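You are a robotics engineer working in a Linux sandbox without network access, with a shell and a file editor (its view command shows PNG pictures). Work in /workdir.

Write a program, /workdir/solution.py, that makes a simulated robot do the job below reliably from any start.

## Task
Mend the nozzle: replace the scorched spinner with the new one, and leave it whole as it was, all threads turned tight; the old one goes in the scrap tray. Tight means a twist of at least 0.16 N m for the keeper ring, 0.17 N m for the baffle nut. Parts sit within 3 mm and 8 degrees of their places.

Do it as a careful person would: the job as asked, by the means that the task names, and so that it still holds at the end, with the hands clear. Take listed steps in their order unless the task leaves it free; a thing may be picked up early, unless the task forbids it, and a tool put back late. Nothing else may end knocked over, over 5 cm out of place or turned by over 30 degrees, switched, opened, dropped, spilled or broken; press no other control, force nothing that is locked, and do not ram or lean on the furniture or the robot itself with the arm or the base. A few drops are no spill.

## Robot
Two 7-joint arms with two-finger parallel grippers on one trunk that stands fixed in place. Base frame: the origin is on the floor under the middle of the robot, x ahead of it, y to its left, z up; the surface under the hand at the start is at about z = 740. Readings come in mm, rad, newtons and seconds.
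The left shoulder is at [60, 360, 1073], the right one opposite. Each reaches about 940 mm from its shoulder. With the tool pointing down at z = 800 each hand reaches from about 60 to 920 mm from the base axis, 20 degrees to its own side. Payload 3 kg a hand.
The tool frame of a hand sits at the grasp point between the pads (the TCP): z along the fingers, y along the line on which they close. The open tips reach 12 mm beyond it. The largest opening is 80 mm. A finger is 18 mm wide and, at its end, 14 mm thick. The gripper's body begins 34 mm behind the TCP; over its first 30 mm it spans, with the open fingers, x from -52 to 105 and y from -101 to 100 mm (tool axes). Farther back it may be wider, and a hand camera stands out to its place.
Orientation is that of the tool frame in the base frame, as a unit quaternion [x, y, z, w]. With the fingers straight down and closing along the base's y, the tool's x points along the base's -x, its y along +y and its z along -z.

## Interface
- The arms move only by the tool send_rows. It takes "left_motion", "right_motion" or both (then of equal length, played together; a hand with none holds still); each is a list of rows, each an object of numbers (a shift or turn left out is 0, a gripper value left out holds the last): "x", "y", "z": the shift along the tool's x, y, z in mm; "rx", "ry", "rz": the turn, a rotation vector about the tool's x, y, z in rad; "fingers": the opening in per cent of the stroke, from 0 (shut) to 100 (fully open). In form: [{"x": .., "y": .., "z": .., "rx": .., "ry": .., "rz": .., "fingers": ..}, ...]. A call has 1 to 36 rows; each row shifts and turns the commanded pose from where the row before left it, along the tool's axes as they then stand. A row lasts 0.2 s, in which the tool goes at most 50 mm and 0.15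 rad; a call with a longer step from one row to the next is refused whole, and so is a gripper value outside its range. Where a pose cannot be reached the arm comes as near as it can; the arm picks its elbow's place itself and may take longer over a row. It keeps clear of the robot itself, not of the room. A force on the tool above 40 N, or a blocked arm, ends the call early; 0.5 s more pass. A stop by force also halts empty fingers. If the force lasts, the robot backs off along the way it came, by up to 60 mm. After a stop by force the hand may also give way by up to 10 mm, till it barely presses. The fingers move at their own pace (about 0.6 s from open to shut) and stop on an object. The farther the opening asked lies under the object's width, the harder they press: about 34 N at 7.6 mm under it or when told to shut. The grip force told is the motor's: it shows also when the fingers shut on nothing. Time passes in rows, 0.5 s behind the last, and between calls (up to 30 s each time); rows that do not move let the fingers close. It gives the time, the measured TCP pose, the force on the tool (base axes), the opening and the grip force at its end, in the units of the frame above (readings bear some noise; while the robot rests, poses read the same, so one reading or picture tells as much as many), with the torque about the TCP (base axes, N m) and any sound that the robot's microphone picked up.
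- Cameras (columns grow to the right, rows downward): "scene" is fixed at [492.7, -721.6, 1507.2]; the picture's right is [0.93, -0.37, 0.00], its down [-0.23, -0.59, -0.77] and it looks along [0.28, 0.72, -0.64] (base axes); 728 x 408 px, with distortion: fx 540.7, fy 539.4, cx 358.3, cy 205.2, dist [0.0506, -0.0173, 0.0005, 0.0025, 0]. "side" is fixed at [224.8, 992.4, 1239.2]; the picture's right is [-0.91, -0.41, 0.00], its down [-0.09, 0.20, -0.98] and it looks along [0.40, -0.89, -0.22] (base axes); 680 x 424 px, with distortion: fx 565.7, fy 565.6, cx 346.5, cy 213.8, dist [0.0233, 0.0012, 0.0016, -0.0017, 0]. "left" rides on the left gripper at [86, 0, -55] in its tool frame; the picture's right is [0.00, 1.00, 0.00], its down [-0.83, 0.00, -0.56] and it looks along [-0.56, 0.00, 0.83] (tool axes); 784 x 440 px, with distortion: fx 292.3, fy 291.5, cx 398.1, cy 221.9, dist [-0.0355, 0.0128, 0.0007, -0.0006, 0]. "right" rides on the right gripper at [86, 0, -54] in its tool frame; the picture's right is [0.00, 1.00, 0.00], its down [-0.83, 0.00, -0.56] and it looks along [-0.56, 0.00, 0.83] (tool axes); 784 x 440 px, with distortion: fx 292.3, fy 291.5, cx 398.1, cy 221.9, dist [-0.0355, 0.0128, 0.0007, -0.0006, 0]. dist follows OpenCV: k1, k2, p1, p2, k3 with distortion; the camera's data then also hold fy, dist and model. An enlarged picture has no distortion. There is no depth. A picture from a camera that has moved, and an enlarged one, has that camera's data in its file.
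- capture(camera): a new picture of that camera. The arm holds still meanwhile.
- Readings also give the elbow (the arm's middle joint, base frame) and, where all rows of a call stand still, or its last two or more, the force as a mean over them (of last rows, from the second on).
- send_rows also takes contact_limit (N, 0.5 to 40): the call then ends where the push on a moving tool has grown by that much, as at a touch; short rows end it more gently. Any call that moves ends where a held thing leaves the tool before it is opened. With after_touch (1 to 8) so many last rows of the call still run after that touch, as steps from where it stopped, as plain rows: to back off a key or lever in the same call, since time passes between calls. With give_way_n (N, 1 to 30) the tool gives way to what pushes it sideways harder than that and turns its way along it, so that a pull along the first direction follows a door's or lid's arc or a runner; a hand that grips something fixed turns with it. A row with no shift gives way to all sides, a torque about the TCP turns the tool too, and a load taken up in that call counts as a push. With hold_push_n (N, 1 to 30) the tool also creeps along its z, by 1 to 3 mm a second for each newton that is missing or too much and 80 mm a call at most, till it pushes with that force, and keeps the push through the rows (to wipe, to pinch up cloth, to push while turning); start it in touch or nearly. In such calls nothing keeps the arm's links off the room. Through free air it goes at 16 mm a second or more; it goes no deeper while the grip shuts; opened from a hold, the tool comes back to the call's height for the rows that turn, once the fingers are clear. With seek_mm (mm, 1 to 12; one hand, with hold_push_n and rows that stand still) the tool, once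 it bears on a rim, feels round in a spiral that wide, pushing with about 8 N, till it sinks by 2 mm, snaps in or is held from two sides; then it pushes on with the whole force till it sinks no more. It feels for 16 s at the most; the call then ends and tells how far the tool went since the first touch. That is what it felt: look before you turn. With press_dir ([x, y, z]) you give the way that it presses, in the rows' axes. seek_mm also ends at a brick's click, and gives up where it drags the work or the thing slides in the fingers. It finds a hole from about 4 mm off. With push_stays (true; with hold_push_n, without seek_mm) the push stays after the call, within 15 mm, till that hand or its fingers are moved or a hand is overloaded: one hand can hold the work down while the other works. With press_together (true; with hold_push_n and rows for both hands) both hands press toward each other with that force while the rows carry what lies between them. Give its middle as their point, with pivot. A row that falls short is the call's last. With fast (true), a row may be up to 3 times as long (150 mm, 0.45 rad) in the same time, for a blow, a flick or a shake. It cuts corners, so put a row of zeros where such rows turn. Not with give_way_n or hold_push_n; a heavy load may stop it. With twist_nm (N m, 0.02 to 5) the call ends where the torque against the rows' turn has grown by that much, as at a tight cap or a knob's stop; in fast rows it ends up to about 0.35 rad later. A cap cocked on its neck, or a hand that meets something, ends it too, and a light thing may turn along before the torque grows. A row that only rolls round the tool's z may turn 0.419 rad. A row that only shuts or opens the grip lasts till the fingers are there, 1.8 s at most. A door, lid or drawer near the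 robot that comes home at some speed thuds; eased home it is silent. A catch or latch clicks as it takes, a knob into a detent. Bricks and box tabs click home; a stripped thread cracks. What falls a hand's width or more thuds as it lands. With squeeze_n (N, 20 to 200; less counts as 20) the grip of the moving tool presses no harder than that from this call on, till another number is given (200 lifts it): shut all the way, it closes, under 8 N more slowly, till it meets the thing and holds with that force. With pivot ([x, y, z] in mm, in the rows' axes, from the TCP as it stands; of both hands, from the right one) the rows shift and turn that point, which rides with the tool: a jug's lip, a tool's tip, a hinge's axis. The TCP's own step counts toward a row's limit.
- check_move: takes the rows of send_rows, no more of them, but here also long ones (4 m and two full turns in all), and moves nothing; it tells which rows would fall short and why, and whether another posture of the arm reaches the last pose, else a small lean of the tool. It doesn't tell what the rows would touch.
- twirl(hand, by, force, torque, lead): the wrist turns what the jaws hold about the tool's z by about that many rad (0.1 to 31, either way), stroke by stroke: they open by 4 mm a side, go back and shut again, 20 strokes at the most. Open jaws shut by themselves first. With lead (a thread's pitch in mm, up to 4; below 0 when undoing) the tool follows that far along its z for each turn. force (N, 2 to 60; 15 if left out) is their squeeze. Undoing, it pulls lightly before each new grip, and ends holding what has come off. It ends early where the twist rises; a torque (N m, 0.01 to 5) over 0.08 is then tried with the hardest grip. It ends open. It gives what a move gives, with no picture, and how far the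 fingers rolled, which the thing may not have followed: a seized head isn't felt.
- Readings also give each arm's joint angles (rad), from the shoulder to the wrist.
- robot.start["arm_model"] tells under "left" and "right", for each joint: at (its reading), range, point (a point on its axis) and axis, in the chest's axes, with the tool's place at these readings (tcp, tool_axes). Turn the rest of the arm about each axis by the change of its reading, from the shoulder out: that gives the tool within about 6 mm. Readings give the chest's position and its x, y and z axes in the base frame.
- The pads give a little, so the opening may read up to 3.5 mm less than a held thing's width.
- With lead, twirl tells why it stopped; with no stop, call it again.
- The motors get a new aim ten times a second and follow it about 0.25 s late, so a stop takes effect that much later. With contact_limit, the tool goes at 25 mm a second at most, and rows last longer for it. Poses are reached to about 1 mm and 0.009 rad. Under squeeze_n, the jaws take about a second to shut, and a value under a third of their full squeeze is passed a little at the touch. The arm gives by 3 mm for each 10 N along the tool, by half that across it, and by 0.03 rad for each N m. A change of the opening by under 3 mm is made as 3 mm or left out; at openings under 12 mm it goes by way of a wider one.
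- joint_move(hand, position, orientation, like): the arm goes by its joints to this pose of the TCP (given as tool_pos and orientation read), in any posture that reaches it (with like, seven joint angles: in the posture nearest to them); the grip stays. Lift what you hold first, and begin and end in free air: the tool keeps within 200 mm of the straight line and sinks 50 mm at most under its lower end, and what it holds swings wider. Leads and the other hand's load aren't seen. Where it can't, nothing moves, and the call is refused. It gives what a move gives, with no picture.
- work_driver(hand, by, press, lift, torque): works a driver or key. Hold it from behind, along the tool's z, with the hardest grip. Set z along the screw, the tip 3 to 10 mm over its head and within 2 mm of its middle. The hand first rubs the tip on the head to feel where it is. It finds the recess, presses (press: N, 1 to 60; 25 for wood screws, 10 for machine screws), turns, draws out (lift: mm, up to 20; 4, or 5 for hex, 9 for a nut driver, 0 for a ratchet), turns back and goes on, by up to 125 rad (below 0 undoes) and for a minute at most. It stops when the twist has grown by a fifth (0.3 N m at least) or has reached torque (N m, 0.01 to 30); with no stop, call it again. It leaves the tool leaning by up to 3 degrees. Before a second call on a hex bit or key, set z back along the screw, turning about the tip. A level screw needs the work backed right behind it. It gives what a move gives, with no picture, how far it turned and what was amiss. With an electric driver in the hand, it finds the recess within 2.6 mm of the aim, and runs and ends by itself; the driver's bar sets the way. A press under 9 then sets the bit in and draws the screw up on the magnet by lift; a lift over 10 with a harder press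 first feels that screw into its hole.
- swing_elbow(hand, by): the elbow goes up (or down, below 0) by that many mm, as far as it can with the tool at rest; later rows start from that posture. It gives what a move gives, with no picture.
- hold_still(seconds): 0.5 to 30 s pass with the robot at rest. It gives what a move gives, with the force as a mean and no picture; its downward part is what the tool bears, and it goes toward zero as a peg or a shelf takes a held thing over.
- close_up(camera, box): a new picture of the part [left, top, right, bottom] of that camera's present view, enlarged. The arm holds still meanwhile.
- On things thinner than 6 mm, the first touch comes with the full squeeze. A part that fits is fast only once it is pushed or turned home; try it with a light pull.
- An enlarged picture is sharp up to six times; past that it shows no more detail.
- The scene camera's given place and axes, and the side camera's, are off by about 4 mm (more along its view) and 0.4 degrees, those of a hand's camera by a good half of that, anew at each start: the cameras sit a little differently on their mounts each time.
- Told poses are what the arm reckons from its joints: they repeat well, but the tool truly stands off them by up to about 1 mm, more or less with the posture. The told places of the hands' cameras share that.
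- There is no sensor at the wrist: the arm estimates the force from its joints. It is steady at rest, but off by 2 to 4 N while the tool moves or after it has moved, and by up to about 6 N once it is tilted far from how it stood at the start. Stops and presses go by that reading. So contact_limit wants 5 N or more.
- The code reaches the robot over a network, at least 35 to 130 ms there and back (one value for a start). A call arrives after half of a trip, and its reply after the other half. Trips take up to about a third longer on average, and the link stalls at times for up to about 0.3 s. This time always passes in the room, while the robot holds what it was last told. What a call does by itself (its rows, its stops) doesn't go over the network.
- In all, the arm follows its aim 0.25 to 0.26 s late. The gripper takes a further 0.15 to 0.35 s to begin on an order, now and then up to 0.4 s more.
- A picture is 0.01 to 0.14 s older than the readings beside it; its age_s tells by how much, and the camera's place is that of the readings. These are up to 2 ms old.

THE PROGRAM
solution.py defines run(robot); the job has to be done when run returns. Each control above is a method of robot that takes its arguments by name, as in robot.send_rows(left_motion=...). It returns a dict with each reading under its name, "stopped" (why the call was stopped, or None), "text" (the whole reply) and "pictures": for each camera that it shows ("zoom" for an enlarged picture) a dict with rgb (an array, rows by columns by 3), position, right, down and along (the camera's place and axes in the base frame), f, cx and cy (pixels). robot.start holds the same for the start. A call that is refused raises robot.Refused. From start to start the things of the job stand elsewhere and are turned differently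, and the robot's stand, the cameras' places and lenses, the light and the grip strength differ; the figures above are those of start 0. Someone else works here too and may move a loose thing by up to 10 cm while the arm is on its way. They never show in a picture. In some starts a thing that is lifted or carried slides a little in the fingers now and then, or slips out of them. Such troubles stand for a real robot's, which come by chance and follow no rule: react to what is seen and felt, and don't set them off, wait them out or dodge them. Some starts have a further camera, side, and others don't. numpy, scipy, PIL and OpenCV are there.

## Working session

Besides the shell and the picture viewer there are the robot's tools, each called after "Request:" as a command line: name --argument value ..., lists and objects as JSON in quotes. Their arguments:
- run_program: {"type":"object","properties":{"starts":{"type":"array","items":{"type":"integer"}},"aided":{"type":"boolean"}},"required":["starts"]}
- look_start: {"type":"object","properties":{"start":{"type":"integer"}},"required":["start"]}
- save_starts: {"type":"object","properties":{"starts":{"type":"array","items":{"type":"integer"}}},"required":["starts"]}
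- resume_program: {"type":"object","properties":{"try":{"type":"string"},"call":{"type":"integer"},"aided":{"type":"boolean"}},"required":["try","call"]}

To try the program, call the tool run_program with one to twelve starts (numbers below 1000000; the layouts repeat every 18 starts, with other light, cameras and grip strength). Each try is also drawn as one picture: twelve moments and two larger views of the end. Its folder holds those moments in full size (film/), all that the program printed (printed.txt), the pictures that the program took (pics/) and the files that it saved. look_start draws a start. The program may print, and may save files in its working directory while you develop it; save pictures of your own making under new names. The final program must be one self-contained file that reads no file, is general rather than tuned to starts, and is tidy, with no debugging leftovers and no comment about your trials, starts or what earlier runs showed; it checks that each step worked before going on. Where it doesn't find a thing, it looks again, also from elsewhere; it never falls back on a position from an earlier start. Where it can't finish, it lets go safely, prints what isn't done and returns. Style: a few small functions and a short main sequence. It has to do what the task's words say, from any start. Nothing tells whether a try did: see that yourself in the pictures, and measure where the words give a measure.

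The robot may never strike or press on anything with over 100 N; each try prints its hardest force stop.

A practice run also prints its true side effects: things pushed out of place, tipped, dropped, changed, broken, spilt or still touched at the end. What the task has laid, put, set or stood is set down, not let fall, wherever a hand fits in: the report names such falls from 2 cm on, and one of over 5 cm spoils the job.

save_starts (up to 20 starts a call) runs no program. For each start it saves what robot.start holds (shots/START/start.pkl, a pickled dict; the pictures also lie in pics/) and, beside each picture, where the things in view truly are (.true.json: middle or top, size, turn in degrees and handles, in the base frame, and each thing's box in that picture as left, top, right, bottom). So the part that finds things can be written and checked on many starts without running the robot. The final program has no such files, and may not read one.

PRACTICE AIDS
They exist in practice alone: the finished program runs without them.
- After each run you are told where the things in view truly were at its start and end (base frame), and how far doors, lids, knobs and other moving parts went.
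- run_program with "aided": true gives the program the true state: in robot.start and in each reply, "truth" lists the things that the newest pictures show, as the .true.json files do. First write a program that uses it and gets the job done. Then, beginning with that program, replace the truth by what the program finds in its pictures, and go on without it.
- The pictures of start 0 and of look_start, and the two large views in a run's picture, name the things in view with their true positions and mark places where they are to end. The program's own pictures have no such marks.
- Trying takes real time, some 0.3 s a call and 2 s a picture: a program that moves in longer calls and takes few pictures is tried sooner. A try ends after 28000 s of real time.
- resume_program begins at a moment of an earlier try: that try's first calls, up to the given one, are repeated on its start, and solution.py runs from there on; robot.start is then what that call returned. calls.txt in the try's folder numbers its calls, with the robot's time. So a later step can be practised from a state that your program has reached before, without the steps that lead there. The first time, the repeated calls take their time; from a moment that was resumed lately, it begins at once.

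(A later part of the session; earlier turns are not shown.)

```bash
cd /workdir; wc -l main.py; cat main.py | head -520
```

```text
1010 main.py
"""Mend the fog nozzle: swap its scorched spinner for the new one and rebuild the head.

Lengths are in mm and angles in rad. The place of a part is the point under its middle, and
its axis is the way its top points.
Every step first looks at its part, then does the next thing that is missing, and is
repeated until a look shows that it is done.
"""
from contextlib import suppress
from dataclasses import dataclass, field, replace
from itertools import zip_longest
from operator import itemgetter

import cv2
import numpy as np
from scipy.spatial.transform import Rotation

FIRST = itemgetter(0)
UP = np.array([0.0, 0.0, 1.0])
TABLE = 740.0        # height of the bench, until it has been felt
HEAD_TOP = 185.0     # top of the baffle nut over the bench
WALL = 9.0           # of the bumper, at its lip
TIP = 12.0           # reach of the fingertips beyond the TCP
REACH = 835.0        # level distance from the shoulder at which a hand still works
TWISTS = (0.35, 0.35, 0.35, 0.28, 0.28, 0.22, 0.22)    # N m; the lower ones serve where the pads slip first
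SEEN = 0.55          # edge score from which a part counts as seen
SURE = 0.15          # margin of a sighting from which the search for a better one ends
UNSEEN = 0.0, None, UP
LOOKOUTS = ((560, -130), (520, 90), (600, -380), (700, -150), (400, -130))
LEANS = (-0.45, -0.35, -0.2, 0.0, 0.1, 0.2, 0.35, 0.5, 0.7, 0.95)    # as far as the hand can lean near the bench
ALL, NEAR, FAR = (-180, 180), (-75, 75), (80, 280)    # arcs in degrees; 0 faces the camera

# The hand as boxes in the tool frame: body, its upper half, side box, camera, wrist.
HAND_BOXES = [((-22, -102, -70), (22, 102, -32)), ((-32, -102, -150), (32, 102, -70)),
              ((-53, -18, -100), (0, 18, -40)), ((0, -18, -100), (112, 18, -45)),
              ((-46, -46, -260), (46, 46, -100))]
FOREARM_BOX = ((-45, -60, -57), (250, 90, 57))    # from the wrist, x toward the elbow
# The nozzle as balls (x along its handle, y, height, radius): body and stem, handle, bail, foot.
NOZZLE_BALLS = np.array([(0, 0, h, 30) for h in range(10, 140, 15)] + [(0, 0, 155, 16), (0, 0, 176, 8)]
                        + [(x, 0, 64 - x / 6, 18) for x in range(30, 86, 9)]
                        + [(x, y, 50, 9) for x in range(-54, 1, 9) for y in (-32, 32)]
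                        + [(-54, y, 48, 8) for y in range(-24, 25, 12)]
                        + [(x, y, 0, 12) for x in (-30, 0, 30) for y in (-40, 40)], float)
TRAY_BALLS = np.array([(x, y, 24, 6) for x in range(-60, 61, 10) for y in (-50, 50)]
                      + [(x, y, 24, 6) for x in (-65, 65) for y in range(-50, 51, 10)], float)


class Mishap(Exception):
    """A step went wrong, but may be tried again."""


@dataclass(eq=False)
class Part:
    name: str
    width: float
    height: float
    seat: float             # its underside over the bench when it is home on the nozzle
    grip: float             # the TCP over its underside when it is held
    top: tuple              # the circles that show from above: (radius, height, arc)
    under: tuple = None     # those that show when it is upside down, if they differ
    pitch: float = 0.0      # of its thread
    thread: float = 0.0     # how far over the seat its thread begins
    at: np.ndarray = None   # where it was last seen or put
    axis: np.ndarray = field(default_factory=UP.copy)
    fast: bool = False      # tightened or snapped home
    tried: list = field(default_factory=list)    # (yaw, lean) of the grips that missed it

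    def middle(self, axis):
        """From its place to its middle."""
        return (abs(axis[2]) * self.height + np.hypot(*axis[:2]) * self.width) / 2 * UP

    def edges(self, places, axis, eye):
        """Points along each edge that the eye would see, for each of the places."""
        middles, circles = places + self.middle(axis), self.top
        sight = eye - middles.mean(0)
        if sight @ axis < 0:
            axis, circles = -axis, self.under or self.top
        if sight @ axis < 0.2 * np.linalg.norm(sight):
            circles = [circle for circle in circles if circle[0] > self.width / 2 - 2]
        side = np.cross(axis, eye - middles)[:, None]
        side /= np.linalg.norm(side, axis=-1, keepdims=True)
        bases, front = (middles - self.height / 2 * axis)[:, None], np.cross(side, axis)
        for radius, height, (first, last) in circles:
            angle = np.radians(np.arange(first + 5, last, 10))[:, None]
            yield bases + height * axis + radius * (np.cos(angle) * front + np.sin(angle) * side)
        if abs(axis[2]) < 0.5:
            for flank in (side, -side):
                along = np.arange(1, self.height, 2)[:, None] * axis
                yield bases + (self.width / 2 - 0.7) * flank + along


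@dataclass
class Load:
    """A part in the fingers: its width there, their gap, and its middle and axis in the tool frame."""
    part: Part
    width: float
    gap: float
    middle: np.ndarray
    axis: np.ndarray


def make_parts():
    teeth = ((14.1, 9, ALL), (23.5, 8.9, NEAR), (23.5, 0.5, NEAR))
    back = ((14.1, 15, ALL), (23.3, 16, ALL), (23.3, 16, FAR), (23.5, 7.5, NEAR))
    return (Part('rubber bumper', 59, 54, 116, 41,
                 ((28.7, 53.9, ALL), (20.6, 52.2, ALL), (22.6, 54, FAR), (28.7, 0.3, NEAR)),
                 ((28.4, 53.9, ALL), (24.6, 52.6, ALL), (25.1, 54, NEAR), (28.7, 0.3, NEAR))),
            Part('baffle nut', 25, 12, 173, 15,
                 ((3.4, 12, ALL), (12, 11.7, FAR), (12.1, 0.3, NEAR)),
                 ((3.3, 11.2, ALL), (12, 11.7, FAR), (12.1, 0.3, NEAR)), pitch=1.0, thread=6.1),
            Part('baffle disc', 35, 8, 165, 14,
                 ((17, 8, FAR), (17.5, 7.6, NEAR), (4.6, 8, ALL), (17.5, 0.6, NEAR))),
            Part('keeper ring', 38, 15, 149.3, 21,
                 ((14.1, 15, ALL), (14.1, 15, ALL), (18.7, 14.9, ALL), (18.7, 0.3, NEAR)),
                 ((14.1, 14, ALL), (15.1, 15, ALL), (18.7, 14.9, ALL), (18.7, 0.3, NEAR)),
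                 pitch=1.5, thread=5.2),
            Part('scorched spinner', 47, 16, 140, 14.5, teeth, back),
            Part('new spinner', 47, 16, 140, 14.5, teeth, back))


# ---------------------------------------------------------------- pictures

def level(a, b):
    """Distance between places as seen from above."""
    return np.linalg.norm((np.asarray(a) - b)[..., :2], axis=-1)


def heading(turn):
    return np.array([np.cos(turn), np.sin(turn), 0.0])


def bearing(vector):
    return np.arctan2(vector[1], vector[0])


def grid(centre, reach, step):
    axes = [np.arange(-int(r / step), int(r / step) + 1) * step for r in reach]
    return centre + np.stack(np.meshgrid(*axes, indexing='ij'), -1)


class View:
    """One picture, with the camera that took it."""

    def __init__(self, picture, shift):
        self.camera = picture
        self.eye = np.asarray(picture['position']) + shift
        self.light = np.log(picture['rgb'].astype(np.float32) + 15)
        self.fields = {}

    def project(self, points):
        camera, ray = self.camera, points - self.eye
        depth = np.maximum(ray @ camera['along'], 1.0)
        x, y = ray @ camera['right'] / depth, ray @ camera['down'] / depth
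        if 'dist' in camera:
            k1, k2, p1, p2, _ = camera['dist']
            r2 = x * x + y * y
            gain = 1 + k1 * r2 + k2 * r2 * r2
            x, y = (x * gain + 2 * p1 * x * y + p2 * (r2 + 2 * x * x),
                    y * gain + 2 * p2 * x * y + p1 * (r2 + 2 * y * y))
        return np.stack([camera['cx'] + camera['f'] * x,
                         camera['cy'] + camera.get('fy', camera['f']) * y], -1).astype(np.float32)

    def colours(self, points):
        """Log red, green and blue at a table of points; 0 outside the picture."""
        return cv2.remap(self.light, self.project(points), None, cv2.INTER_LINEAR)

    def edge_field(self, blur):
        """Direction (as a doubled angle) and local prominence of the edges."""
        light = cv2.GaussianBlur(self.light, (0, 0), blur)
        gx, gy = cv2.Sobel(light, -1, 1, 0) / 8, cv2.Sobel(light, -1, 0, 1) / 8
        size = np.sqrt((gx * gx + gy * gy).sum(2)) + 1e-6
        way = np.dstack([(gx * gx - gy * gy).sum(2), (2 * gx * gy).sum(2)])
        usual = cv2.GaussianBlur(size, (0, 0), 1 + 4 * blur) + 0.006 / blur
        return way / (size * (size / 2 + usual))[..., None]

    def match(self, part, axis, places, slack):
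        """How well the part, give or take `slack`, lies on edges at each of the places."""
        blur = slack * self.camera['f'] / np.linalg.norm(self.eye - places.mean(0)) / 2
        blur = round(max(0.8, blur), 1)
        if blur not in self.fields:
            self.fields[blur] = self.edge_field(blur)
        votes = []
        for points in part.edges(places, axis, self.eye):
            pixels = self.project(points)
            tx, ty = np.moveaxis(np.gradient(pixels, axis=1), -1, 0)
            a, b = np.moveaxis(cv2.remap(self.fields[blur], pixels, None, cv2.INTER_LINEAR), -1, 0)
            votes.append((a * (ty * ty - tx * tx) - 2 * b * tx * ty) / (tx * tx + ty * ty + 1e-9))
        return np.hstack(votes).mean(1)


def peak(views, part, axis, places, slack):
    """The best score at any of the places, and that place."""
    scores = np.mean([view.match(part, axis, places, slack) for view in views], 0)
    return scores.max(), places[scores.argmax()]


def fit(views, part, guess, reach, axis=UP):
    """The score and the place where the part fits best, within `reach` (x, y, z) of the guess."""
    best, near = np.asarray(guess), reach
    for step in (1.0, 0.4, 0.15):
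        places = grid(best, near, step).reshape(-1, 3)
        places = places[(np.abs(places - guess) <= np.add(reach, 0.01)).all(1)]
        score, best = peak(views, part, axis, places, step)
        near = np.minimum(reach, 2.5 * step)
    return score, best


def fit_tilted(views, part, trials, reach):
    """Score, place and axis of the part, from the best of the trials (axis, places)."""
    poses = [(*peak(views, part, axis, places.reshape(-1, 3), 1.5), axis) for axis, places in trials]
    poses = [(*fit(views, part, guess, reach, axis), axis) for _, guess, axis in sorted(poses, key=FIRST)[-40:]]
    return max(poses, key=FIRST)


def bench_map(height):
    """Points 2 mm apart over all of the bench that the hands reach."""
    return grid(np.array([620, -100, height]), (330, 520, 0), 2.0)[:, :, 0]


def tint(view, table, points):
    """The colours at the points, less the bench's own colour; nan outside the picture."""
    everywhere = view.colours(bench_map(table)[::4, ::4])
    colours = view.colours(points)
    colours[colours[..., 0] < 2.5] = np.nan
    return colours - np.median(everywhere[everywhere[..., 0] > 2.5], axis=0)


def is_bare(tints):
    return (np.abs(tints[..., 0] - tints[..., 2]) < 0.22) & (np.abs(tints[..., 1]) < 0.5)


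def summits(places, scores, apart):
    for _ in range(3):
        if scores.max() > 0.3:
            best = places[scores.argmax()]
            yield best
            scores = np.where(level(places, best) < apart, 0, scores)


def likely_places(view, table, part, height):
    """Places in a wide picture that may hold the part upright."""
    places = bench_map(height)
    tints = tint(view, table, places + part.middle(UP))
    covered = np.float32(~is_bare(tints) & ~np.isnan(tints[..., 0]))
    trials = places[cv2.blur(covered, (int(part.width / 2),) * 2) > 0.3][:32000]
    return summits(trials, view.match(part, UP, trials, 2.0), 20) if len(trials) else []


def changed_places(view, before, table, part, known):
    """Places where something has come to lie since the picture before, but for the known balls."""
    places = bench_map(table)
    points = places + part.middle(UP)
    tints = tint(view, table, points)
    fresh = ~is_bare(tints) & (np.abs(tints - tint(before, table, points)).max(-1) > 0.25)
    sight = (points - view.eye) / np.linalg.norm(points - view.eye, axis=-1, keepdims=True)
    for middle, radius in known:
        fresh &= np.linalg.norm(np.cross(sight, middle - view.eye), axis=-1) > radius
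    density = cv2.GaussianBlur(np.float32(fresh), (0, 0), part.width / 6)
    return summits(places.reshape(-1, 3), density.ravel(), part.width)


def is_scorched(view, table, spinner, place, axis):
    """The two spinners have one shape, but the scorched one is dark brown."""
    ring = replace(spinner, top=((22, 7, ALL),), under=((22, 12, ALL),))
    red, green, blue = np.median(tint(view, table, next(ring.edges(place[None], axis, view.eye)))[0], 0)
    return red - blue - green > 1.0


def tray_outline(view, table):
    """Middle and turn of the yellow tray, and how much of it shows (1 for all)."""
    points = bench_map(table + 17)
    red, green, blue = np.moveaxis(tint(view, table, points), -1, 0)
    yellow = np.uint8((green - blue > 0.55) & (red - green < 0.75 * (green - blue)))
    yellow = cv2.morphologyEx(yellow, cv2.MORPH_OPEN, np.ones((3, 3)))
    outlines = cv2.findContours(yellow, cv2.RETR_EXTERNAL, cv2.CHAIN_APPROX_NONE)[0]
    if not outlines:
        return None, 0.0, 0.0
    columns, rows = max(outlines, key=cv2.contourArea)[:, 0].T
    middle, (a, b), turn = cv2.minAreaRect(np.float32(points[rows, columns, :2]))
    shown = min(max(a, b) / 130, min(a, b) / 100)
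    return np.array([*middle, table + 4]), np.radians(turn if a > b else turn + 90), shown


def handle_direction(views, foot):
    """The turn at which a dark bar stands out from the nozzle's body."""
    bar = np.array([[(x, y, 64) for x in range(44, 90, 4)] for y in (0, -6, 6, -26, 26)], float)
    turns = np.radians(np.arange(0, 360, 2))
    contrast = []
    for turn in turns:
        points = foot + Rotation.from_euler('z', turn).apply(bar.reshape(-1, 3)).reshape(bar.shape)
        shades = [view.colours(points)[..., 2] for view in views]
        contrast.append(sum(np.maximum(s[3:].min(0) - s[:3].max(0), 0).mean() for s in shades))
    return turns[np.argmax(contrast)]


# ---------------------------------------------------------------- hands

def attitude(yaw, lean=0.0):
    """Tool axes: pointing down, turned by `yaw`, then leant about the closing line."""
    return Rotation.from_euler('ZY', [yaw, np.pi + lean]).as_matrix()


def rotation_between(a, b):
    return Rotation.from_matrix(a.T @ b).as_rotvec()


class Hand:
    """One arm. Rows start from the commanded pose, so that is tracked beside the measured one."""

    def __init__(self, robot, side):
        self.robot, self.side = robot, side
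        self.sign = 1 if side == 'left' else -1
        self.shoulder = np.array([60.0, 360 * self.sign, 1073])
        self.middle_yaw = -1.2 * self.sign
        self.camera_shift = np.zeros(3)
        self.load = None
        self.read(robot.start, resync=True)

    def read(self, reply, resync=False):
        self.position = np.array(reply[self.side + '_tool_pos'], float)
        self.axes = Rotation.from_quat(reply[self.side + '_orientation']).as_matrix()
        self.gap = reply[self.side + '_finger_gap']
        self.text, self.stopped = reply['text'], reply['stopped']
        if resync or self.stopped or 'out of reach' in self.text:
            self.aim, self.aim_axes = self.position, self.axes

    def yaw(self):
        turn = np.arctan2(-self.aim_axes[0, 1], self.aim_axes[1, 1]) - self.middle_yaw
        return self.middle_yaw + (turn + np.pi) % (2 * np.pi) - np.pi

    def lean(self):
        return np.arcsin(self.aim_axes[2, 0])

    def rows(self, stops, step, turn=0.14):
        """Rows that lead through the stops (place, yaw, lean), each with the pose it ends in."""
        place, axes, yaw, lean = self.aim, self.aim_axes, self.yaw(), self.lean()
        for goal, goal_yaw, goal_lean in stops:
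            swing = abs(goal_yaw - yaw) + abs(goal_lean - lean) + 0.03
            count = int(max(np.linalg.norm(goal - place) / step, swing / turn)) + 1
            for line in np.linspace([*place, yaw, lean], [*goal, goal_yaw, goal_lean], count + 1)[1:]:
                after = attitude(*line[3:])
                values = [*(line[:3] - place) @ axes, *rotation_between(axes, after)]
                place, axes, (yaw, lean) = line[:3], after, line[3:]
                yield dict(zip(('x', 'y', 'z', 'rx', 'ry', 'rz'), map(float, values))), place, axes

    def send(self, rows, resync=False, **options):
        self.read(self.robot.send_rows(**{self.side + '_motion': rows}, **options), resync)
        if self.load and ('left the tool' in self.text or self.gap < self.load.gap - 3):
            self.load.part.at, self.load = None, None
            raise Mishap('it slipped out of the fingers')
        if 'out of reach' in self.text:
            raise Mishap('the arm does not reach there')

    def follow(self, stops, step=40, **options):
        """Move straight from stop to stop; True if something stopped the hand on the way."""
        path = list(self.rows(stops, step))
        for i in range(0, len(path), 36):
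            _, self.aim, self.aim_axes = path[i:i + 36][-1]
            self.send([row for row, _, _ in path[i:i + 36]], **options)
            if self.stopped:
                return True
        self.aim = self.aim + (self.position - self.aim) / 2
        drift = rotation_between(self.aim_axes, self.axes)
        self.aim_axes = self.aim_axes @ Rotation.from_rotvec(drift / 2).as_matrix()
        return False

    def feel(self, place, **options):
        return self.follow([(place, self.yaw(), self.lean())], **options)

    def go(self, stops, **options):
        if self.follow(stops, **options):
            raise Mishap('the hand met something')

    def move(self, place, yaw=None, lean=None, **options):
        yaw, lean = self.yaw() if yaw is None else yaw, self.lean() if lean is None else lean
        self.go([(place, yaw, lean)], **options)

    def reaches(self, stops):
        rows = [row for row, _, _ in self.rows(stops, 60, 0.3)]
        return 'fall short' not in self.robot.check_move(**{self.side + '_motion': rows})['text']

    def open(self, gap):
        self.load = None
        self.send([{'fingers': min(100.0, gap / 0.8)}])

    def close(self, width, give=3.5):
        self.send([{'fingers': 0.0}], squeeze_n=200)
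        if not width - give < self.gap < width + 2:
            raise Mishap(f'the fingers closed to {self.gap} mm, not on the part')

    def twirl(self, **options):
        """Returns how far the fingers rolled."""
        reply = self.robot.twirl(hand=self.side, force=30, **options)
        self.read(reply, resync=True)
        return reply.get('fingers rolled', 0.0)

    def look(self):
        picture = self.robot.capture(camera=self.side)['pictures'][self.side]
        return View(picture, self.axes @ self.camera_shift)

    def close_up(self, wide, part, place, margin):
        """An enlarged picture of the part and the margin round it."""
        corners = grid(0, (1, 1, 1), 1.0).reshape(-1, 3)
        pixels = wide.project(place + part.middle(UP) + corners * (part.width / 2 + np.array(margin)))
        size = np.array(wide.light.shape[1::-1])
        half = np.clip(np.ptp(pixels, axis=0) / size, 1 / 6, 1).max() * size / 2
        middle = np.clip((pixels.min(0) + pixels.max(0)) / 2, half, size - half)
        box = [int(v) for v in (*(middle - half), *(middle + half))]
        picture = self.robot.close_up(camera=self.side, box=box)['pictures']['zoom']
        return View(picture, self.axes @ self.camera_shift)


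def room_round(boxes, origins, axes, balls):
    """The least room between the balls and the boxes, set at each of the origins."""
    low, high = np.array(boxes, float).transpose(1, 0, 2)[:, :, None, None]
    centres = (balls[:, :3] - origins[:, None]) @ axes
    outside = np.maximum(0, np.maximum(low - centres, centres - high))
    return (np.linalg.norm(outside, axis=-1) - balls[:, 3]).min()


def clearance(hand, path, axes, gap, balls, table):
    """The least room round hand and forearm while the TCP is at the points of the path."""
    fingers = [((-9, -gap / 2 - 15, -34), (9, gap / 2 + 15, TIP)),
               ((-9, -gap / 2 - 26, -34), (9, gap / 2 + 26, -14))]
    flange = path - 207 * axes[:, 2]
    arm = Rotation.from_euler('ZY', [bearing(hand.shoulder - flange[0]), -0.3]).as_matrix()
    inward = arm[:, 0] - (arm[:, 0] @ axes[:, 2]) * axes[:, 2]
    return min(room_round(HAND_BOXES + fingers, path, axes, balls),
               room_round([FOREARM_BOX], flange + 88 * inward / np.linalg.norm(inward), arm, balls),
               path[:, 2].min() + (np.array(HAND_BOXES) * axes[2]).min(1).sum(1).min() - table)


# ---------------------------------------------------------------- the bench

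class Bench:
    """The hands, and what is known of the things before them."""

    def __init__(self, robot):
        self.left, self.right = Hand(robot, 'left'), Hand(robot, 'right')
        self.parts = make_parts()
        self.bumper, self.nut, self.disc, self.keeper, self.old, self.new = self.parts
        self.table = TABLE
        self.foot = None        # where the nozzle's axis meets the bench
        self.handle = 0.0       # turn of the nozzle's handle
        self.tray = None        # middle of its floor, and its turn
        self.bare = False       # which points of the bench map were seen to be bare
        self.leaflet = np.zeros((0, 4))    # as balls
        self.before = []        # the pictures from the lookouts before anything was moved

    def other(self, hand):
        return self.left if hand is self.right else self.right

    def on_nozzle(self, part):
        return part.at[2] > self.table + 100

    def cocked(self, part):
        return self.on_nozzle(part) and part.axis[2] < 1

    def seat(self, part):
        return self.foot + part.seat * UP

    def obstacles(self, but):
        def placed(balls, origin, turn):
            return np.c_[origin + Rotation.from_euler('z', turn).apply(balls[:, :3]), balls[:, 3]]
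        balls = [placed(NOZZLE_BALLS, self.foot, self.handle), self.leaflet]
        if self.tray:
            balls.append(placed(TRAY_BALLS, self.tray[0] - 4 * UP, self.tray[1]))
        for part in self.parts:
            if part is not but and part.at is not None:
                top = part.at + 2 * part.middle(part.axis)
                balls.append([[*(top - part.width / 3 * UP), part.width / 2 + 2]])
        return np.vstack(balls)


def clear_height(bench, hand):
    hanging = hand.load.middle[2] + hand.load.part.width / 2 if hand.load else 0
    return bench.table + HEAD_TOP + 15 + max(TIP, hanging)


def way_up(bench, hand, place, yaw, lean):
    """Stops from a pose out along the tool, then straight up till the hand is over everything."""
    corner = place - attitude(yaw, lean)[:, 2] * max(0, bench.table + 75 - place[2]) / np.cos(lean)
    top = corner + max(0, clear_height(bench, hand) - corner[2]) * UP
    return [(place, yaw, lean), (corner, yaw, lean), (top, yaw, lean)]


def rise_clear(bench, hand):
    if hand.aim[2] < clear_height(bench, hand) - 2:
        hand.go(way_up(bench, hand, hand.aim, hand.yaw(), hand.lean())[1:], step=20)


def travel(bench, hand, place, yaw, lean=0.0):
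    """Bring the hand to a pose: over everything, and warily where it may meet something."""
    stops = [(place, yaw, lean)]
    aside = np.linalg.norm(((place - hand.aim) @ hand.aim_axes)[:2])
    if aside > 8 or abs(yaw - hand.yaw()) + abs(lean - hand.lean()) > 0.1:
        *stops, top = way_up(bench, hand, place, yaw, lean)
        rise_clear(bench, hand)
        hand.move(*top)
    if place[2] < min(hand.aim[2], clear_height(bench, hand)) - 1:
        hand.go(stops[::-1], step=5, contact_limit=10)
    elif np.linalg.norm(place - hand.aim) > 2:
        hand.go(stops[:1], step=20)


def rest(bench, hand):
    place = np.array([400, 470 * hand.sign, bench.table + 350])
    if np.linalg.norm(hand.aim - place) > 20:
        travel(bench, hand, place, 0.0)


def use(bench, hand):
    """Clear the bench for one hand."""
    rest(bench, bench.other(hand))
    return hand


def attitudes(hand):
    for lean in LEANS:
        for yaw in hand.middle_yaw + np.arange(-2.7, 2.71, 0.15):
            yield yaw, lean, attitude(yaw, lean)
```

```bash
cd /workdir; sed -n 521,1100p main.py
```

```text
def choose(bench, hand, part, poses, least_room=-6):
    """Of the poses (cost, TCP, yaw, lean), the best one that has room round it and is in reach."""
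    balls, rated = bench.obstacles(but=part), []
    for cost, tcp, yaw, lean in poses:
        stops, axes = way_up(bench, hand, tcp, yaw, lean), attitude(yaw, lean)
        path = np.r_[np.linspace(tcp, stops[1][0], 5), np.linspace(stops[1][0], stops[2][0], 10)]
        room = clearance(hand, path, axes, part.width + 16, balls, bench.table)
        stretch = level(path - 190 * axes[:, 2], hand.shoulder).max()
        if room > least_room and stretch < 805:
            facing = bearing(tcp - hand.shoulder)
            cost += 10 * abs(lean) + 3 * (lean != 0) + 2 * abs(yaw - facing) + abs(stretch - 600) / 50
            rated.append((cost + (200 - 20 * room if room < 1 else -min(room, 14)), stops))
    start = way_up(bench, hand, hand.aim, hand.yaw(), hand.lean())[1:]
    for _, (pose, corner, (top, yaw, lean)) in sorted(rated, key=FIRST)[:80]:
        laden = top + (0 if hand.load else part.width / 2 + 5) * UP
        if hand.reaches([*start, (laden, yaw, lean), corner, pose]):
            return pose
    raise Mishap('no pose of the hand has room there')


def by_wall(bench, part, lean):
    """Off the nozzle the rubber bumper stays round only if it is held by its wall."""
    return part is bench.bumper and part.axis[2] == 1 and lean == 0 and not bench.on_nozzle(part)


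def plan_grip(bench, hand, part, least_room=-6):
    """A grip across the part's axis that lets the hand right it; if there is no room, by its faces."""
    middle, back = part.at + part.middle(part.axis), part.grip - part.height / 2
    if bench.on_nozzle(part):
        yaw = (bearing(part.axis) + np.pi / 2) % np.pi - np.pi / 2
        return middle + back * part.axis[2] * UP, yaw, 0.0
    poses = []
    for yaw, lean, axes in attitudes(hand):
        tcp = middle - (back if part.axis[2] == 1 else 8) * axes[:, 2]
        tcp[2] = max(tcp[2], bench.table + 2 + TIP * np.cos(lean) + 9 * np.sin(abs(lean)))
        if by_wall(bench, part, lean):
            tcp = part.at + (part.height + 1) * UP + (part.width - WALL) / 2 * axes[:, 1]
        skew = abs(part.axis @ axes[:, 1])
        cost = 150 * sum(np.hypot(yaw - y, lean - l) < 0.4 for y, l in part.tried)
        if skew < 0.08:
            righted = max(attitude(0, later)[2] @ (part.axis @ axes) for later in LEANS)
            poses.append((cost - 100 * righted, tcp, yaw, lean))
        elif skew > 0.75:
            poses.append((cost + 220 - 100 * skew, tcp, yaw, lean))
    return choose(bench, hand, part, poses, least_room)


def plan_release(bench, hand, spot):
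    """A pose in which the held part rests on the spot, as upright as it can."""
    load, poses = hand.load, []
    for yaw, lean, axes in attitudes(hand):
        axis = axes @ load.axis
        poses.append((-1000 * axis[2], spot + load.part.middle(axis) - axes @ load.middle, yaw, lean))
    return choose(bench, hand, load.part, poses)


# ---------------------------------------------------------------- finding things

def survey(bench):
    """Wide pictures of the bench, from one lookout after another."""
    hand = use(bench, bench.right)
    for x, y in LOOKOUTS:
        travel(bench, hand, np.array([x, y, bench.table + 340]), 0.0, 0.15)
        if hand.gap < 78:
            hand.open(80)
        view = hand.look()
        bench.bare = bench.bare | is_bare(tint(view, bench.table, bench_map(bench.table)))
        note_tray(bench, view)
        yield view


def note_tray(bench, view):
    middle, turn, shown = tray_outline(view, bench.table)
    if 0.95 < shown < 1.25:
        bench.tray = middle, turn
    return 0.95 < shown < 1.25


def leaflet_balls(bench):
    """The leaflet leans back over ground at the far edge of the map that was never seen bare."""
    points = bench_map(bench.table)
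    covered = 1 - cv2.morphologyEx(np.uint8(bench.bare), cv2.MORPH_OPEN, np.ones((12, 12)))
    for middle in [bench.foot, *(bench.tray or [])[:1]]:
        covered[level(points, middle) < 88] = 0
    patches = cv2.connectedComponents(covered)[1]
    depth = 2 * cv2.distanceTransform(covered * np.isin(patches, patches[-1]), cv2.DIST_L2, 3)[::8, ::8]
    tops = (points[::8, ::8] + (1.4 * depth[..., None] - 16) * UP)[(depth > 4) & (depth < 160)]
    return np.c_[tops, np.full(len(tops), 12)]


def best_pose(view, part, guess, reach, upright, lying):
    """Score, place and axis of the part near the guess; in doubt it rests as it last did."""
    axes = [UP] + [-UP] * bool(part.under and not upright)
    poses = [(*fit([view], part, guess, reach, axis), axis) for axis in axes]
    if lying:
        span = 180 if part.axis[2] else 78
        turns, places = bearing(part.axis) + np.radians(range(-span, span, 3)), grid(guess, reach, 1.5)
        poses.append(fit_tilted([view], part, [(heading(turn), places) for turn in turns], (2, 2, 0)))
    return max(poses, key=lambda pose: pose[0] + 0.045 * (pose[2][2] == part.axis[2]))


def guesses(bench, wide, before, part, height):
    """Places in a wide picture that are worth a closer look, and whether a thing is new there."""
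    known = [(other.at + other.middle(other.axis), np.hypot(other.width, other.height) / 2 + 3)
             for other in bench.parts if other is not part and other.at is not None]
    for place in likely_places(wide, bench.table, part, height):
        if all(level(place, middle) > radius for middle, radius in known):
            yield place, False
    if before:
        head = [(bench.foot + up * UP, 42) for up in (125, 165)]
        yield from ((place, True) for place in changed_places(wide, before, bench.table, part, known + head))


def search(bench, part, height):
    """The best sighting (margin, place, axis) on the bench of a part that rests at that height."""
    raised, best = height > bench.table, UNSEEN
    reach = (14, 14, 4 * raised)
    for wide, before in zip_longest(survey(bench), bench.before):
        for guess, fresh in guesses(bench, wide, before, part, height):
            if (level(guess, bench.leaflet[:, :3]) < 30).sum() > 8:
                continue
            view = bench.right.close_up(wide, part, guess, reach)
            score, place, axis = best_pose(view, part, guess, reach, raised, fresh)
            if part in (bench.old, bench.new):
                score *= is_scorched(wide, bench.table, part, place, axis) == (part is bench.old)
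            least = SEEN + (0.05 if raised else -0.07 if fresh else 0.25)
            best = max(best, (score - least, place, axis), key=FIRST)
        if best[0] > SURE:
            break
    return best


def look_round(bench, part):
    """The best sighting, from three sides, of a part on the nozzle: level, or cocked on the stem."""
    hand, guess, views = use(bench, bench.right), bench.seat(part) + 16 * UP, []
    for yaw in (1.0, 0.0, -1.0):
        travel(bench, hand, bench.foot + (HEAD_TOP + 65) * UP, yaw)
        views.append(hand.close_up(hand.look(), part, guess, 15))
    heights, offsets = grid(guess, (0, 0, 18), 1.5)[0], np.arange(1.5, 18, 1.5)[:, None, None]
    trials = [(np.cos(tilt) * UP + np.sin(tilt) * heading(turn), heights + offsets * heading(turn))
              for tilt in np.radians(range(11, 57, 5)) for turn in np.radians(range(0, 360, 8))]
    poses = fit_tilted(views, part, trials, (2, 2, 2)), (*fit(views, part, guess, (1, 1, 18)), UP)
    score, place, axis = max(poses, key=FIRST)
    return score - SEEN + 0.15, place, axis


def inspect(bench, hand, part):
    """Look for the part from over its last place; True if it is there."""
    seated, guess, reach = bench.on_nozzle(part), part.at, (14, 14, 0)
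    if seated:
        rise = 8 + part.height / 5
        guess, reach = bench.seat(part) + (rise - 3) * UP, (0.4, 0.6, rise)
        travel(bench, hand, bench.seat(part) + (part.height + 55) * UP, 0.0)
    else:
        tcp, yaw, lean = plan_grip(bench, hand, part)
        pose = np.array([*part.at[:2], clear_height(bench, hand)]), yaw, 0.0
        if part.axis[2] == 1 or not hand.reaches([pose]):
            pose = tcp - 55 * attitude(yaw, lean)[:, 2], yaw, lean
        travel(bench, hand, *pose)
    view = hand.close_up(hand.look(), part, guess, reach)
    score, place, axis = best_pose(view, part, guess, reach, seated, part.axis[2] == 0)
    if score < SEEN - (0.1 if seated or axis[2] == 0 else 0):
        return False
    part.at, part.axis = np.array([*bench.foot[:2], place[2]]) if seated else place, axis
    return True


def nearest_hand(bench, place):
    if level(place, bench.right.shoulder) < max(REACH, level(place, bench.left.shoulder)):
        return bench.right
    return bench.left


def pick_hand(bench, part, first):
    """The hand that is to take the part: the first choice, unless only the other one has room."""
    first = bench.right if bench.on_nozzle(part) else first or nearest_hand(bench, part.at)
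    for least_room in (1, -6):
        for hand in (first, bench.other(first)):
            with suppress(Mishap):
                plan_grip(bench, use(bench, hand), part, least_room)
                return hand
    raise Mishap('neither hand can get at it')


def find(bench, part, first=None):
    """Measure the part, wherever it is now, and return the hand that is to take it."""
    for _ in range(3):
        if part.at is not None and not bench.cocked(part):
            hand = pick_hand(bench, part, first)
            if inspect(bench, hand, part):
                return hand
        first, last = None, part.at
        sighting = search(bench, part, bench.table)
        if sighting[0] <= SURE:
            sighting = max(sighting, look_round(bench, part), key=FIRST)
        _, part.at, part.axis = sighting
        if part.at is not None and (bench.cocked(part) or last is not None and level(last, part.at) < 5):
            return pick_hand(bench, part, None)
    raise Mishap('it is nowhere to be seen')


def find_nozzle(bench, nut):
    """See the nozzle, feel its height and axis, and set the hand's camera right by them."""
    hand, bumper = bench.right, bench.bumper
    bumper.at = search(bench, bumper, bench.table + bumper.seat)[1]
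    if bumper.at is None:
        raise Mishap('the nozzle is nowhere to be seen')
    top = bumper.at + (HEAD_TOP - bumper.seat) * UP
    travel(bench, hand, top + 60 * UP, 0.0)
    views = [hand.close_up(hand.look(), bumper, bumper.at, 10)]
    travel(bench, hand, top + 22 * UP, 0.0)
    views.append(hand.close_up(hand.look(), bumper, bumper.at, 10))
    bore = nut.top[0][0], HEAD_TOP - bumper.seat, ALL
    score, seen = fit(views, replace(bumper, top=(*bumper.top, bore)), bumper.at, (9, 9, 6))
    if score < SEEN - 0.1:
        raise Mishap('the head of the nozzle is not clear to see')
    top[:2] = seen[:2]
    hand.open(0)
    if not hand.feel(top + (TIP - 8) * UP, step=1.5, contact_limit=6):
        raise Mishap('the top of the nozzle was not felt')
    top[2] = hand.position[2] - TIP
    bench.table, wides = top[2] - HEAD_TOP, []
    for yaw, across in ((np.pi / 2, 0), (0.0, 1)):
        hand.move(top + 60 * UP, yaw)
        hand.open(nut.width + 20)
        wides.append(hand.look())
        hand.move(top + (nut.grip - nut.height) * UP, step=5, contact_limit=10)
        hand.close(nut.width)
        top[across] = hand.position[across]
        hand.open(nut.width + 20)
        hand.move(hand.aim + 25 * UP)
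    bench.foot = top - HEAD_TOP * UP
    bench.handle = handle_direction(wides, bench.foot)
    hand.camera_shift = hand.camera_shift + (bench.seat(bumper) - seen) @ attitude(0.0)
    for part in bench.parts[:-1]:
        part.at, part.fast = bench.seat(part), True
    return True


# ---------------------------------------------------------------- handling

def grasp(bench, hand, part):
    """Close the fingers on a part that has just been found."""
    tcp, yaw, lean = plan_grip(bench, hand, part)
    axes, wall = attitude(yaw, lean), by_wall(bench, part, lean)
    axis, width = part.axis @ axes, WALL if wall else part.width
    part.tried.append((yaw, lean))
    hand.open(width + 15)
    travel(bench, hand, tcp - 55 * axes[:, 2], yaw, lean)
    if hand.follow([(tcp, yaw, lean)], step=4, contact_limit=8) and np.linalg.norm(hand.position - tcp) > 6:
        raise Mishap('the fingers met something')
    if abs(axis[1]) > 0.5:
        axis, width = np.array([0, np.sign(axis[1]), 0]), part.height
    hand.close(width, give=width / 2 if part is bench.bumper else 3.5)
    middle = (part.at + part.middle(part.axis) - hand.position) @ axes
    middle[1] = -(part.width - WALL) / 2 - 0.8 if wall else 0
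    hand.load, part.tried = Load(part, width, hand.gap, middle, axis), []


def turn_left(part, rise):
    """The turn that moves a threaded part by `rise`, and a little more."""
    return min(31, 4 + 2 * np.pi * max(rise, 0) / part.pitch)


def unscrew(bench, hand, part):
    """Turn the gripped part up its thread until it follows a light pull."""
    free = bench.seat(part) + (part.grip + part.thread) * UP
    rise, load, hand.load = free[2] - part.at[2] - part.grip, hand.load, None
    for _ in range(8):
        rise += hand.twirl(by=-turn_left(part, rise), lead=-part.pitch) * part.pitch / (2 * np.pi)
        if 'come off' not in hand.text:
            hand.open(part.width + 12)
            hand.move(free - max(rise, 0) * UP, lean=0.0, step=5, contact_limit=10)
            if rise > 0.3:
                continue
            hand.close(part.width)
            if hand.feel(hand.aim + 9 * UP, step=1, contact_limit=12):
                hand.open(part.width + 12)
                hand.move(free, lean=0.0, step=5, contact_limit=10)
                continue
        hand.load = replace(load, gap=hand.gap)
        return
    raise Mishap('it does not come off its thread')


def lift(bench, hand, part):
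    """Take the gripped part off the nozzle, or off the bench."""
    if bench.on_nozzle(part):
        if part.pitch and not bench.cocked(part):
            unscrew(bench, hand, part)
        part.fast = False
        if hand.feel(np.array([*hand.aim[:2], clear_height(bench, hand)]), step=5, contact_limit=30):
            hand.open(part.width + 12)
            raise Mishap('it does not come off')
    else:
        hand.move(hand.aim - 20 * hand.aim_axes[:, 2], step=10)


def free_spot(bench, part, hands):
    """A bare place near the nozzle, with room for the hands that will work there."""
    points = bench_map(bench.table)
    room = 2 * cv2.distanceTransform(np.pad(np.uint8(bench.bare), 1), cv2.DIST_L2, 3)[1:-1, 1:-1]
    lacks = [90 - room, 190 - level(points, bench.foot), (points[..., 0] - bench.foot[0]) / 4]
    for other in bench.parts:
        if other is not part and other.at is not None:
            lacks.append((135 if bench.bumper in (part, other) else 95) - level(points, other.at))
    for hand in hands:
        lacks.append(np.abs(level(points, hand.shoulder) - 540) - 160)
    if bench.tray:
        lacks.append(160 - level(points, bench.tray[0]))
    cost = level(points, bench.foot) + 30 * np.maximum(np.max(lacks, 0), 0)
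    return points.reshape(-1, 3)[cost.argmin()]


def set_down(bench, hand, spot):
    """Lower the held part till it rests on the spot, and let go."""
    tcp, yaw, lean = plan_release(bench, hand, spot)
    axes, load = attitude(yaw, lean), hand.load
    travel(bench, hand, tcp - 16 * axes[:, 2], yaw, lean)
    if not hand.feel(tcp - 10 * UP, step=2, contact_limit=6):
        raise Mishap('the bench was not felt')
    axis = axes @ load.axis
    load.part.at = np.array([*(hand.position + axes @ load.middle)[:2], spot[2]])
    load.part.axis = UP if axis[2] > 0.6 else heading(bearing(axis))
    hand.open(load.width + 12)
    hand.move(hand.aim - 30 * axes[:, 2], step=10)


def park(bench, hand, also=None):
    set_down(bench, hand, free_spot(bench, hand.load.part, {hand, also or bench.right}))


def insert(bench, hand, part):
    """Lower the held part over the nozzle's axis as far as it goes, and let go."""
    offset = attitude(0.0) @ hand.load.middle - part.middle(UP)
    travel(bench, hand, bench.foot + (HEAD_TOP + 20) * UP - offset, 0.0)
    guess = hand.position + offset
    score, place = fit([hand.close_up(hand.look(), part, guess, 6)], part, guess, (9, 3, 9))
    if score < SEEN - 0.2:
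        raise Mishap('it does not sit well in the fingers')
    if score > SEEN and np.linalg.norm(place - guess) > 1.5:
        offset = place - hand.position
    end = bench.seat(part) + part.thread * UP - offset
    if part is bench.bumper:
        end[2] = bench.table + HEAD_TOP + TIP + 2
    hand.move(bench.foot + (HEAD_TOP + 8) * UP - offset, step=5)
    hand.feel(end - (part is not bench.bumper) * 3 * UP, step=2, contact_limit=6)
    if hand.position[2] > end[2] + 1.8:
        hand.send([{}] * 3, resync=True, hold_push_n=8, seek_mm=5)
    if hand.position[2] > end[2] + 4:
        hand.move(hand.aim + 10 * UP, step=5)
        raise Mishap('it does not go over the stem')
    part.at, part.fast = bench.seat(part), False
    hand.open(hand.gap + 12)


def tighten(bench, hand, part):
    """Turn the gripped part down its thread until the twist asked for is felt twice."""
    home = bench.seat(part) + part.grip * UP
    rise, firm, idle, hand.load = part.at[2] - bench.seat(part)[2], 0, 0, None
    while firm < 2:
        if idle == len(TWISTS):
            raise Mishap('it does not turn tight')
        rolled = hand.twirl(by=turn_left(part, rise), lead=part.pitch, torque=TWISTS[idle])
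        if 'torque asked for' in hand.text:
            firm += 1
        elif rise <= 0 or rolled < 1:
            idle += 1
        rise -= rolled * part.pitch / (2 * np.pi)
        hand.move(home + max(rise, 0) * UP, lean=0.0, step=5, contact_limit=10)
    part.fast = True


def press_home(bench, hand, part):
    """Push the gripped bumper down until it snaps onto its seat."""
    firm = hand.feel(hand.aim - 16 * UP, step=1, contact_limit=24)
    part.fast = firm or 'snap' in hand.text
    hand.open(80)


def empty_hands(bench):
    """After a mishap: set down what is still held, and lift the hands clear."""
    for hand in (bench.right, bench.left):
        if hand.load and hand.load.part.fast:
            hand.open(hand.load.width + 12)
        elif hand.load:
            park(bench, hand)
        if hand.aim[2] < clear_height(bench, hand):
            hand.open(max(hand.gap + 6, 20))
            rise_clear(bench, hand)


# ---------------------------------------------------------------- the job

def take_stock(bench, part):
    bench.before = list(survey(bench))
    bench.leaflet = leaflet_balls(bench)
    _, part.at, part.axis = search(bench, part, bench.table)
    if part.at is None:
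        raise Mishap('it is nowhere to be seen')
    return True


def take_off(bench, part):
    hand = find(bench, part)
    if not bench.on_nozzle(part):
        return True
    grasp(bench, hand, part)
    lift(bench, hand, part)
    park(bench, hand)


def scrap(bench, part):
    if not bench.tray and not any(bench.tray for _ in survey(bench)):
        raise Mishap('the tray is nowhere to be seen')
    bringer = nearest_hand(bench, bench.tray[0])
    near = part.at is not None and level(part.at, bringer.shoulder) < 780
    hand = find(bench, part, bringer if near else None)
    if level(part.at, bench.tray[0]) < 50:
        return True
    grasp(bench, hand, part)
    lift(bench, hand, part)
    if hand is not bringer:
        return park(bench, hand, also=bringer)
    toward = bearing(bench.tray[0] - hand.shoulder)
    lookout = bench.tray[0] - 90 * heading(toward)
    travel(bench, hand, np.array([*lookout[:2], clear_height(bench, hand)]), toward)
    if not note_tray(bench, hand.look()):
        bench.tray = None
        raise Mishap('the tray is not where it was')
    set_down(bench, hand, bench.tray[0])


def put_on(bench, part):
    hand = find(bench, part)
    if not bench.on_nozzle(part) or bench.cocked(part):
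        grasp(bench, hand, part)
        lift(bench, hand, part)
        ready = hand is bench.right and hand.load.axis[2] < -0.999
        return insert(bench, hand, part) if ready else park(bench, hand)
    rise = part.at[2] - bench.seat(part)[2]
    if rise < 1.5 and (part.fast or not (part.pitch or part is bench.bumper)):
        return True
    grasp(bench, hand, part)
    if part is bench.bumper and rise < 5:
        press_home(bench, hand, part)
    elif part.pitch and not part.fast:
        tighten(bench, hand, part)
    else:
        lift(bench, hand, part)
        park(bench, hand)


def withdraw(bench, _):
    for hand in (bench.right, bench.left):
        rest(bench, hand)
    return True


def until_done(bench, step, part):
    """Repeat a step until it finds nothing left to do, tidying up after each mishap."""
    mishaps, untidy = 0, False
    for _ in range(16):
        try:
            if untidy:
                empty_hands(bench)
            untidy = False
            if mishaps >= 6:
                break
            if step(bench, part):
                return True
        except (Mishap, bench.right.robot.Refused) as mishap:
            print(f'{part.name}: {mishap}')
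            mishaps, untidy = mishaps + 1, True
    return False


def run(robot):
    bench = Bench(robot)
    head = [bench.bumper, bench.nut, bench.disc, bench.keeper]
    steps = [(find_nozzle, bench.nut), (take_stock, bench.new),
             *((take_off, part) for part in head), (scrap, bench.old),
             *((put_on, part) for part in [bench.new, *head[::-1]])]
    while steps and until_done(bench, *steps[0]):
        steps.pop(0)
    until_done(bench, withdraw, bench.bumper)
    for step, part in steps:
        print('Not done:', step.__name__.replace('_', ' '), '-', part.name)
```

```bash
cd /workdir; cat debug.py; cat show.sh; cat ed.py
```

```text
# ======================= development logging only =======================
import pickle as _pk, sys as _sys, time as _time
np.set_printoptions(suppress=True, precision=2, linewidth=200)
_log=open('log.txt','w'); _print=print
def print(*a,**k):
    _print(*a,file=_log,flush=True)
    s=' '.join(map(str,a))
    if s.startswith(('Not done','END','RESULT')) or _sys._getframe(1).f_code.co_name=='until_done' and 'test drop' not in s: _print(s[:110])
class _Spy:
    def __init__(s, r): s._r=r; s.start=r.start; s.Refused=r.Refused; s.truth={}; s.n=0; s.t=0; s.last=r.start
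    def __getattr__(s, name):
        def call(**k):
            rep=getattr(s._r,name)(**k); s.n+=1
            T=rep.get('truth'); T=T.get('things') if isinstance(T,dict) else T
            if T is not None and name in('capture','close_up'): s.truth={t['name']:t for t in T}
            if name=='check_move':
                if 'short' in rep['text']: print('      check:',rep['text'][:130])
                return rep
            s.t=rep.get('time',s.t); s.last=rep
            if name in('capture','close_up'): return rep
            h=k.get('hand') or ('left' if 'left_motion' in k else 'right')
            R=Rotation.from_quat(rep[h+'_orientation']).as_matrix()
            x=' / '.join(l for l in rep['text'].split('\n') if not l.startswith(('left_','right_','chest','time','right joints','left joints')))
            x=x.replace("the force on the tool changed by as much as was asked; the commanded pose now lies on the row's line, as far along as the tool got",'touch')
            o={a:(len(b) if 'motion' in a else b) for a,b in k.items() if a!='hand'}
            print('    #%d %.0fs %s'%(s.n,s.t,name[:5]),*['%s=%s'%(a[:5],b) for a,b in o.items()],rep[h+'_tool_pos'],'yaw %.2f lean %.2f'%(np.arctan2(-R[0,1],R[1,1]),np.arcsin(R[2,0])),'F',rep[h+'_ft_force'],'gap',rep[h+'_finger_gap'],('>> '+x) if x else '')
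            return rep
        return call
_fit=fit; _N=[0]; _ctx=[None,None]
def fit(views,part,guess,reach,axis=UP):
    score,place=_fit(views,part,guess,reach,axis); who=_sys._getframe(1).f_code.co_name
    if True:
        k=1
        while who in('<listcomp>','best_pose','fit_tilted'): k+=1; who=_sys._getframe(k).f_code.co_name
    name=part.name; t=_spy.truth.get({'new spinner':'spinner'}.get(name,name))
    new=not _ctx[0] is views[-1]; _ctx[0]=views[-1]; _N[0]+=new
    tr=None if t is None else np.array(t['centre'])-part.middle(axis)
    if new: print('  FIT%d'%_N[0],who,name,place,'score %.2f'%score,'d_guess',place-guess,'' if t is None else 'err %s tilt %s yaw %s'%(place-tr,t['tilt'],t['yaw']))
    elif score>0.4: print('      alt',axis,place,'score %.2f'%score,'' if t is None else 'err %s'%(place-tr))
    if SAVE and new: _pk.dump(dict(views=[(v.camera,v.eye) for v in views],guess=guess,reach=reach,place=place,score=score,name=name,who=who,truth=t),open('fit%03d.pkl'%_N[0],'wb'))
    return score,place
def _trace(f):
    def g(bench,*a,**k):
        print('%s%s'%('' if f.__name__ in('take_off','scrap','put_on','find_nozzle','take_stock') else ' ',f.__name__),*[x.name for x in a if isinstance(x,Part)],'#%d'%_spy.n)
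        r=f(bench,*a,**k)
        if f.__name__=='find_nozzle': print(' NOZZLE',bench.foot,'handle',np.degrees(bench.handle),'shift',bench.right.camera_shift,'tray',bench.tray)
        if f.__name__=='choose': print('  plan',r)
        return r
    g.__name__=f.__name__; return g
for _n in 'take_stock take_off scrap put_on find_nozzle search look_round grasp lift park insert tighten press_home empty_hands choose'.split(): globals()[_n]=_trace(globals()[_n])
_is=is_scorched
def is_scorched(view,table,part,place,axis):
    ring=replace(part, top=((22, 7, ALL),), under=((22, 12, ALL),)); c=np.median(tint(view,table,next(ring.edges(place[None], axis, view.eye)))[0], 0); print('  COLOUR',part.name,c,'brown %.2f'%(c[0]-c[2]-c[1]))
    return _is(view,table,part,place,axis)
_run=run; SAVE=True
def run(robot):
    global _spy
    _spy=_Spy(robot); t0=_time.time(); _run(_spy); print('END sim %.0f s, real %.0f s, cpu %.0f'%(_spy.t,_time.time()-t0,_time.process_time()))
#!/bin/bash
# brief log of a run
for d in "$@"; do echo "=== $d"; cut -c1-250 runs/$d*/log.txt | sed -e 's/send_ //' -e 's/ lean -\?0.0[01]//' | grep -E "^[a-zA-Z]|NOZZLE|heard|left the|seek|reach|empty|search [a-z ]*#|40 N|blocked" | grep -v "heard: \(pop\|snap\)$" | tr '\n' ';' | sed -e 's/take_off /-/g; s/put_on /+/g; s/rubber //g; s/baffle //g; s/ ring//g; s/  */ /g'; echo; done
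class Ed:
    def __init__(s,f='main.py'): s.f=f; s.s=open(f).read()
    def rep(s,a,b):
        assert s.s.count(a)==1,(s.s.count(a),a); s.s=s.s.replace(a,b)
    def between(s,a,b,new):
        i=s.s.index(a); j=s.s.index(b,i) if b else len(s.s); s.s=s.s[:i]+new+s.s[j:]
    def save(s): open(s.f,'w').write(s.s)
```

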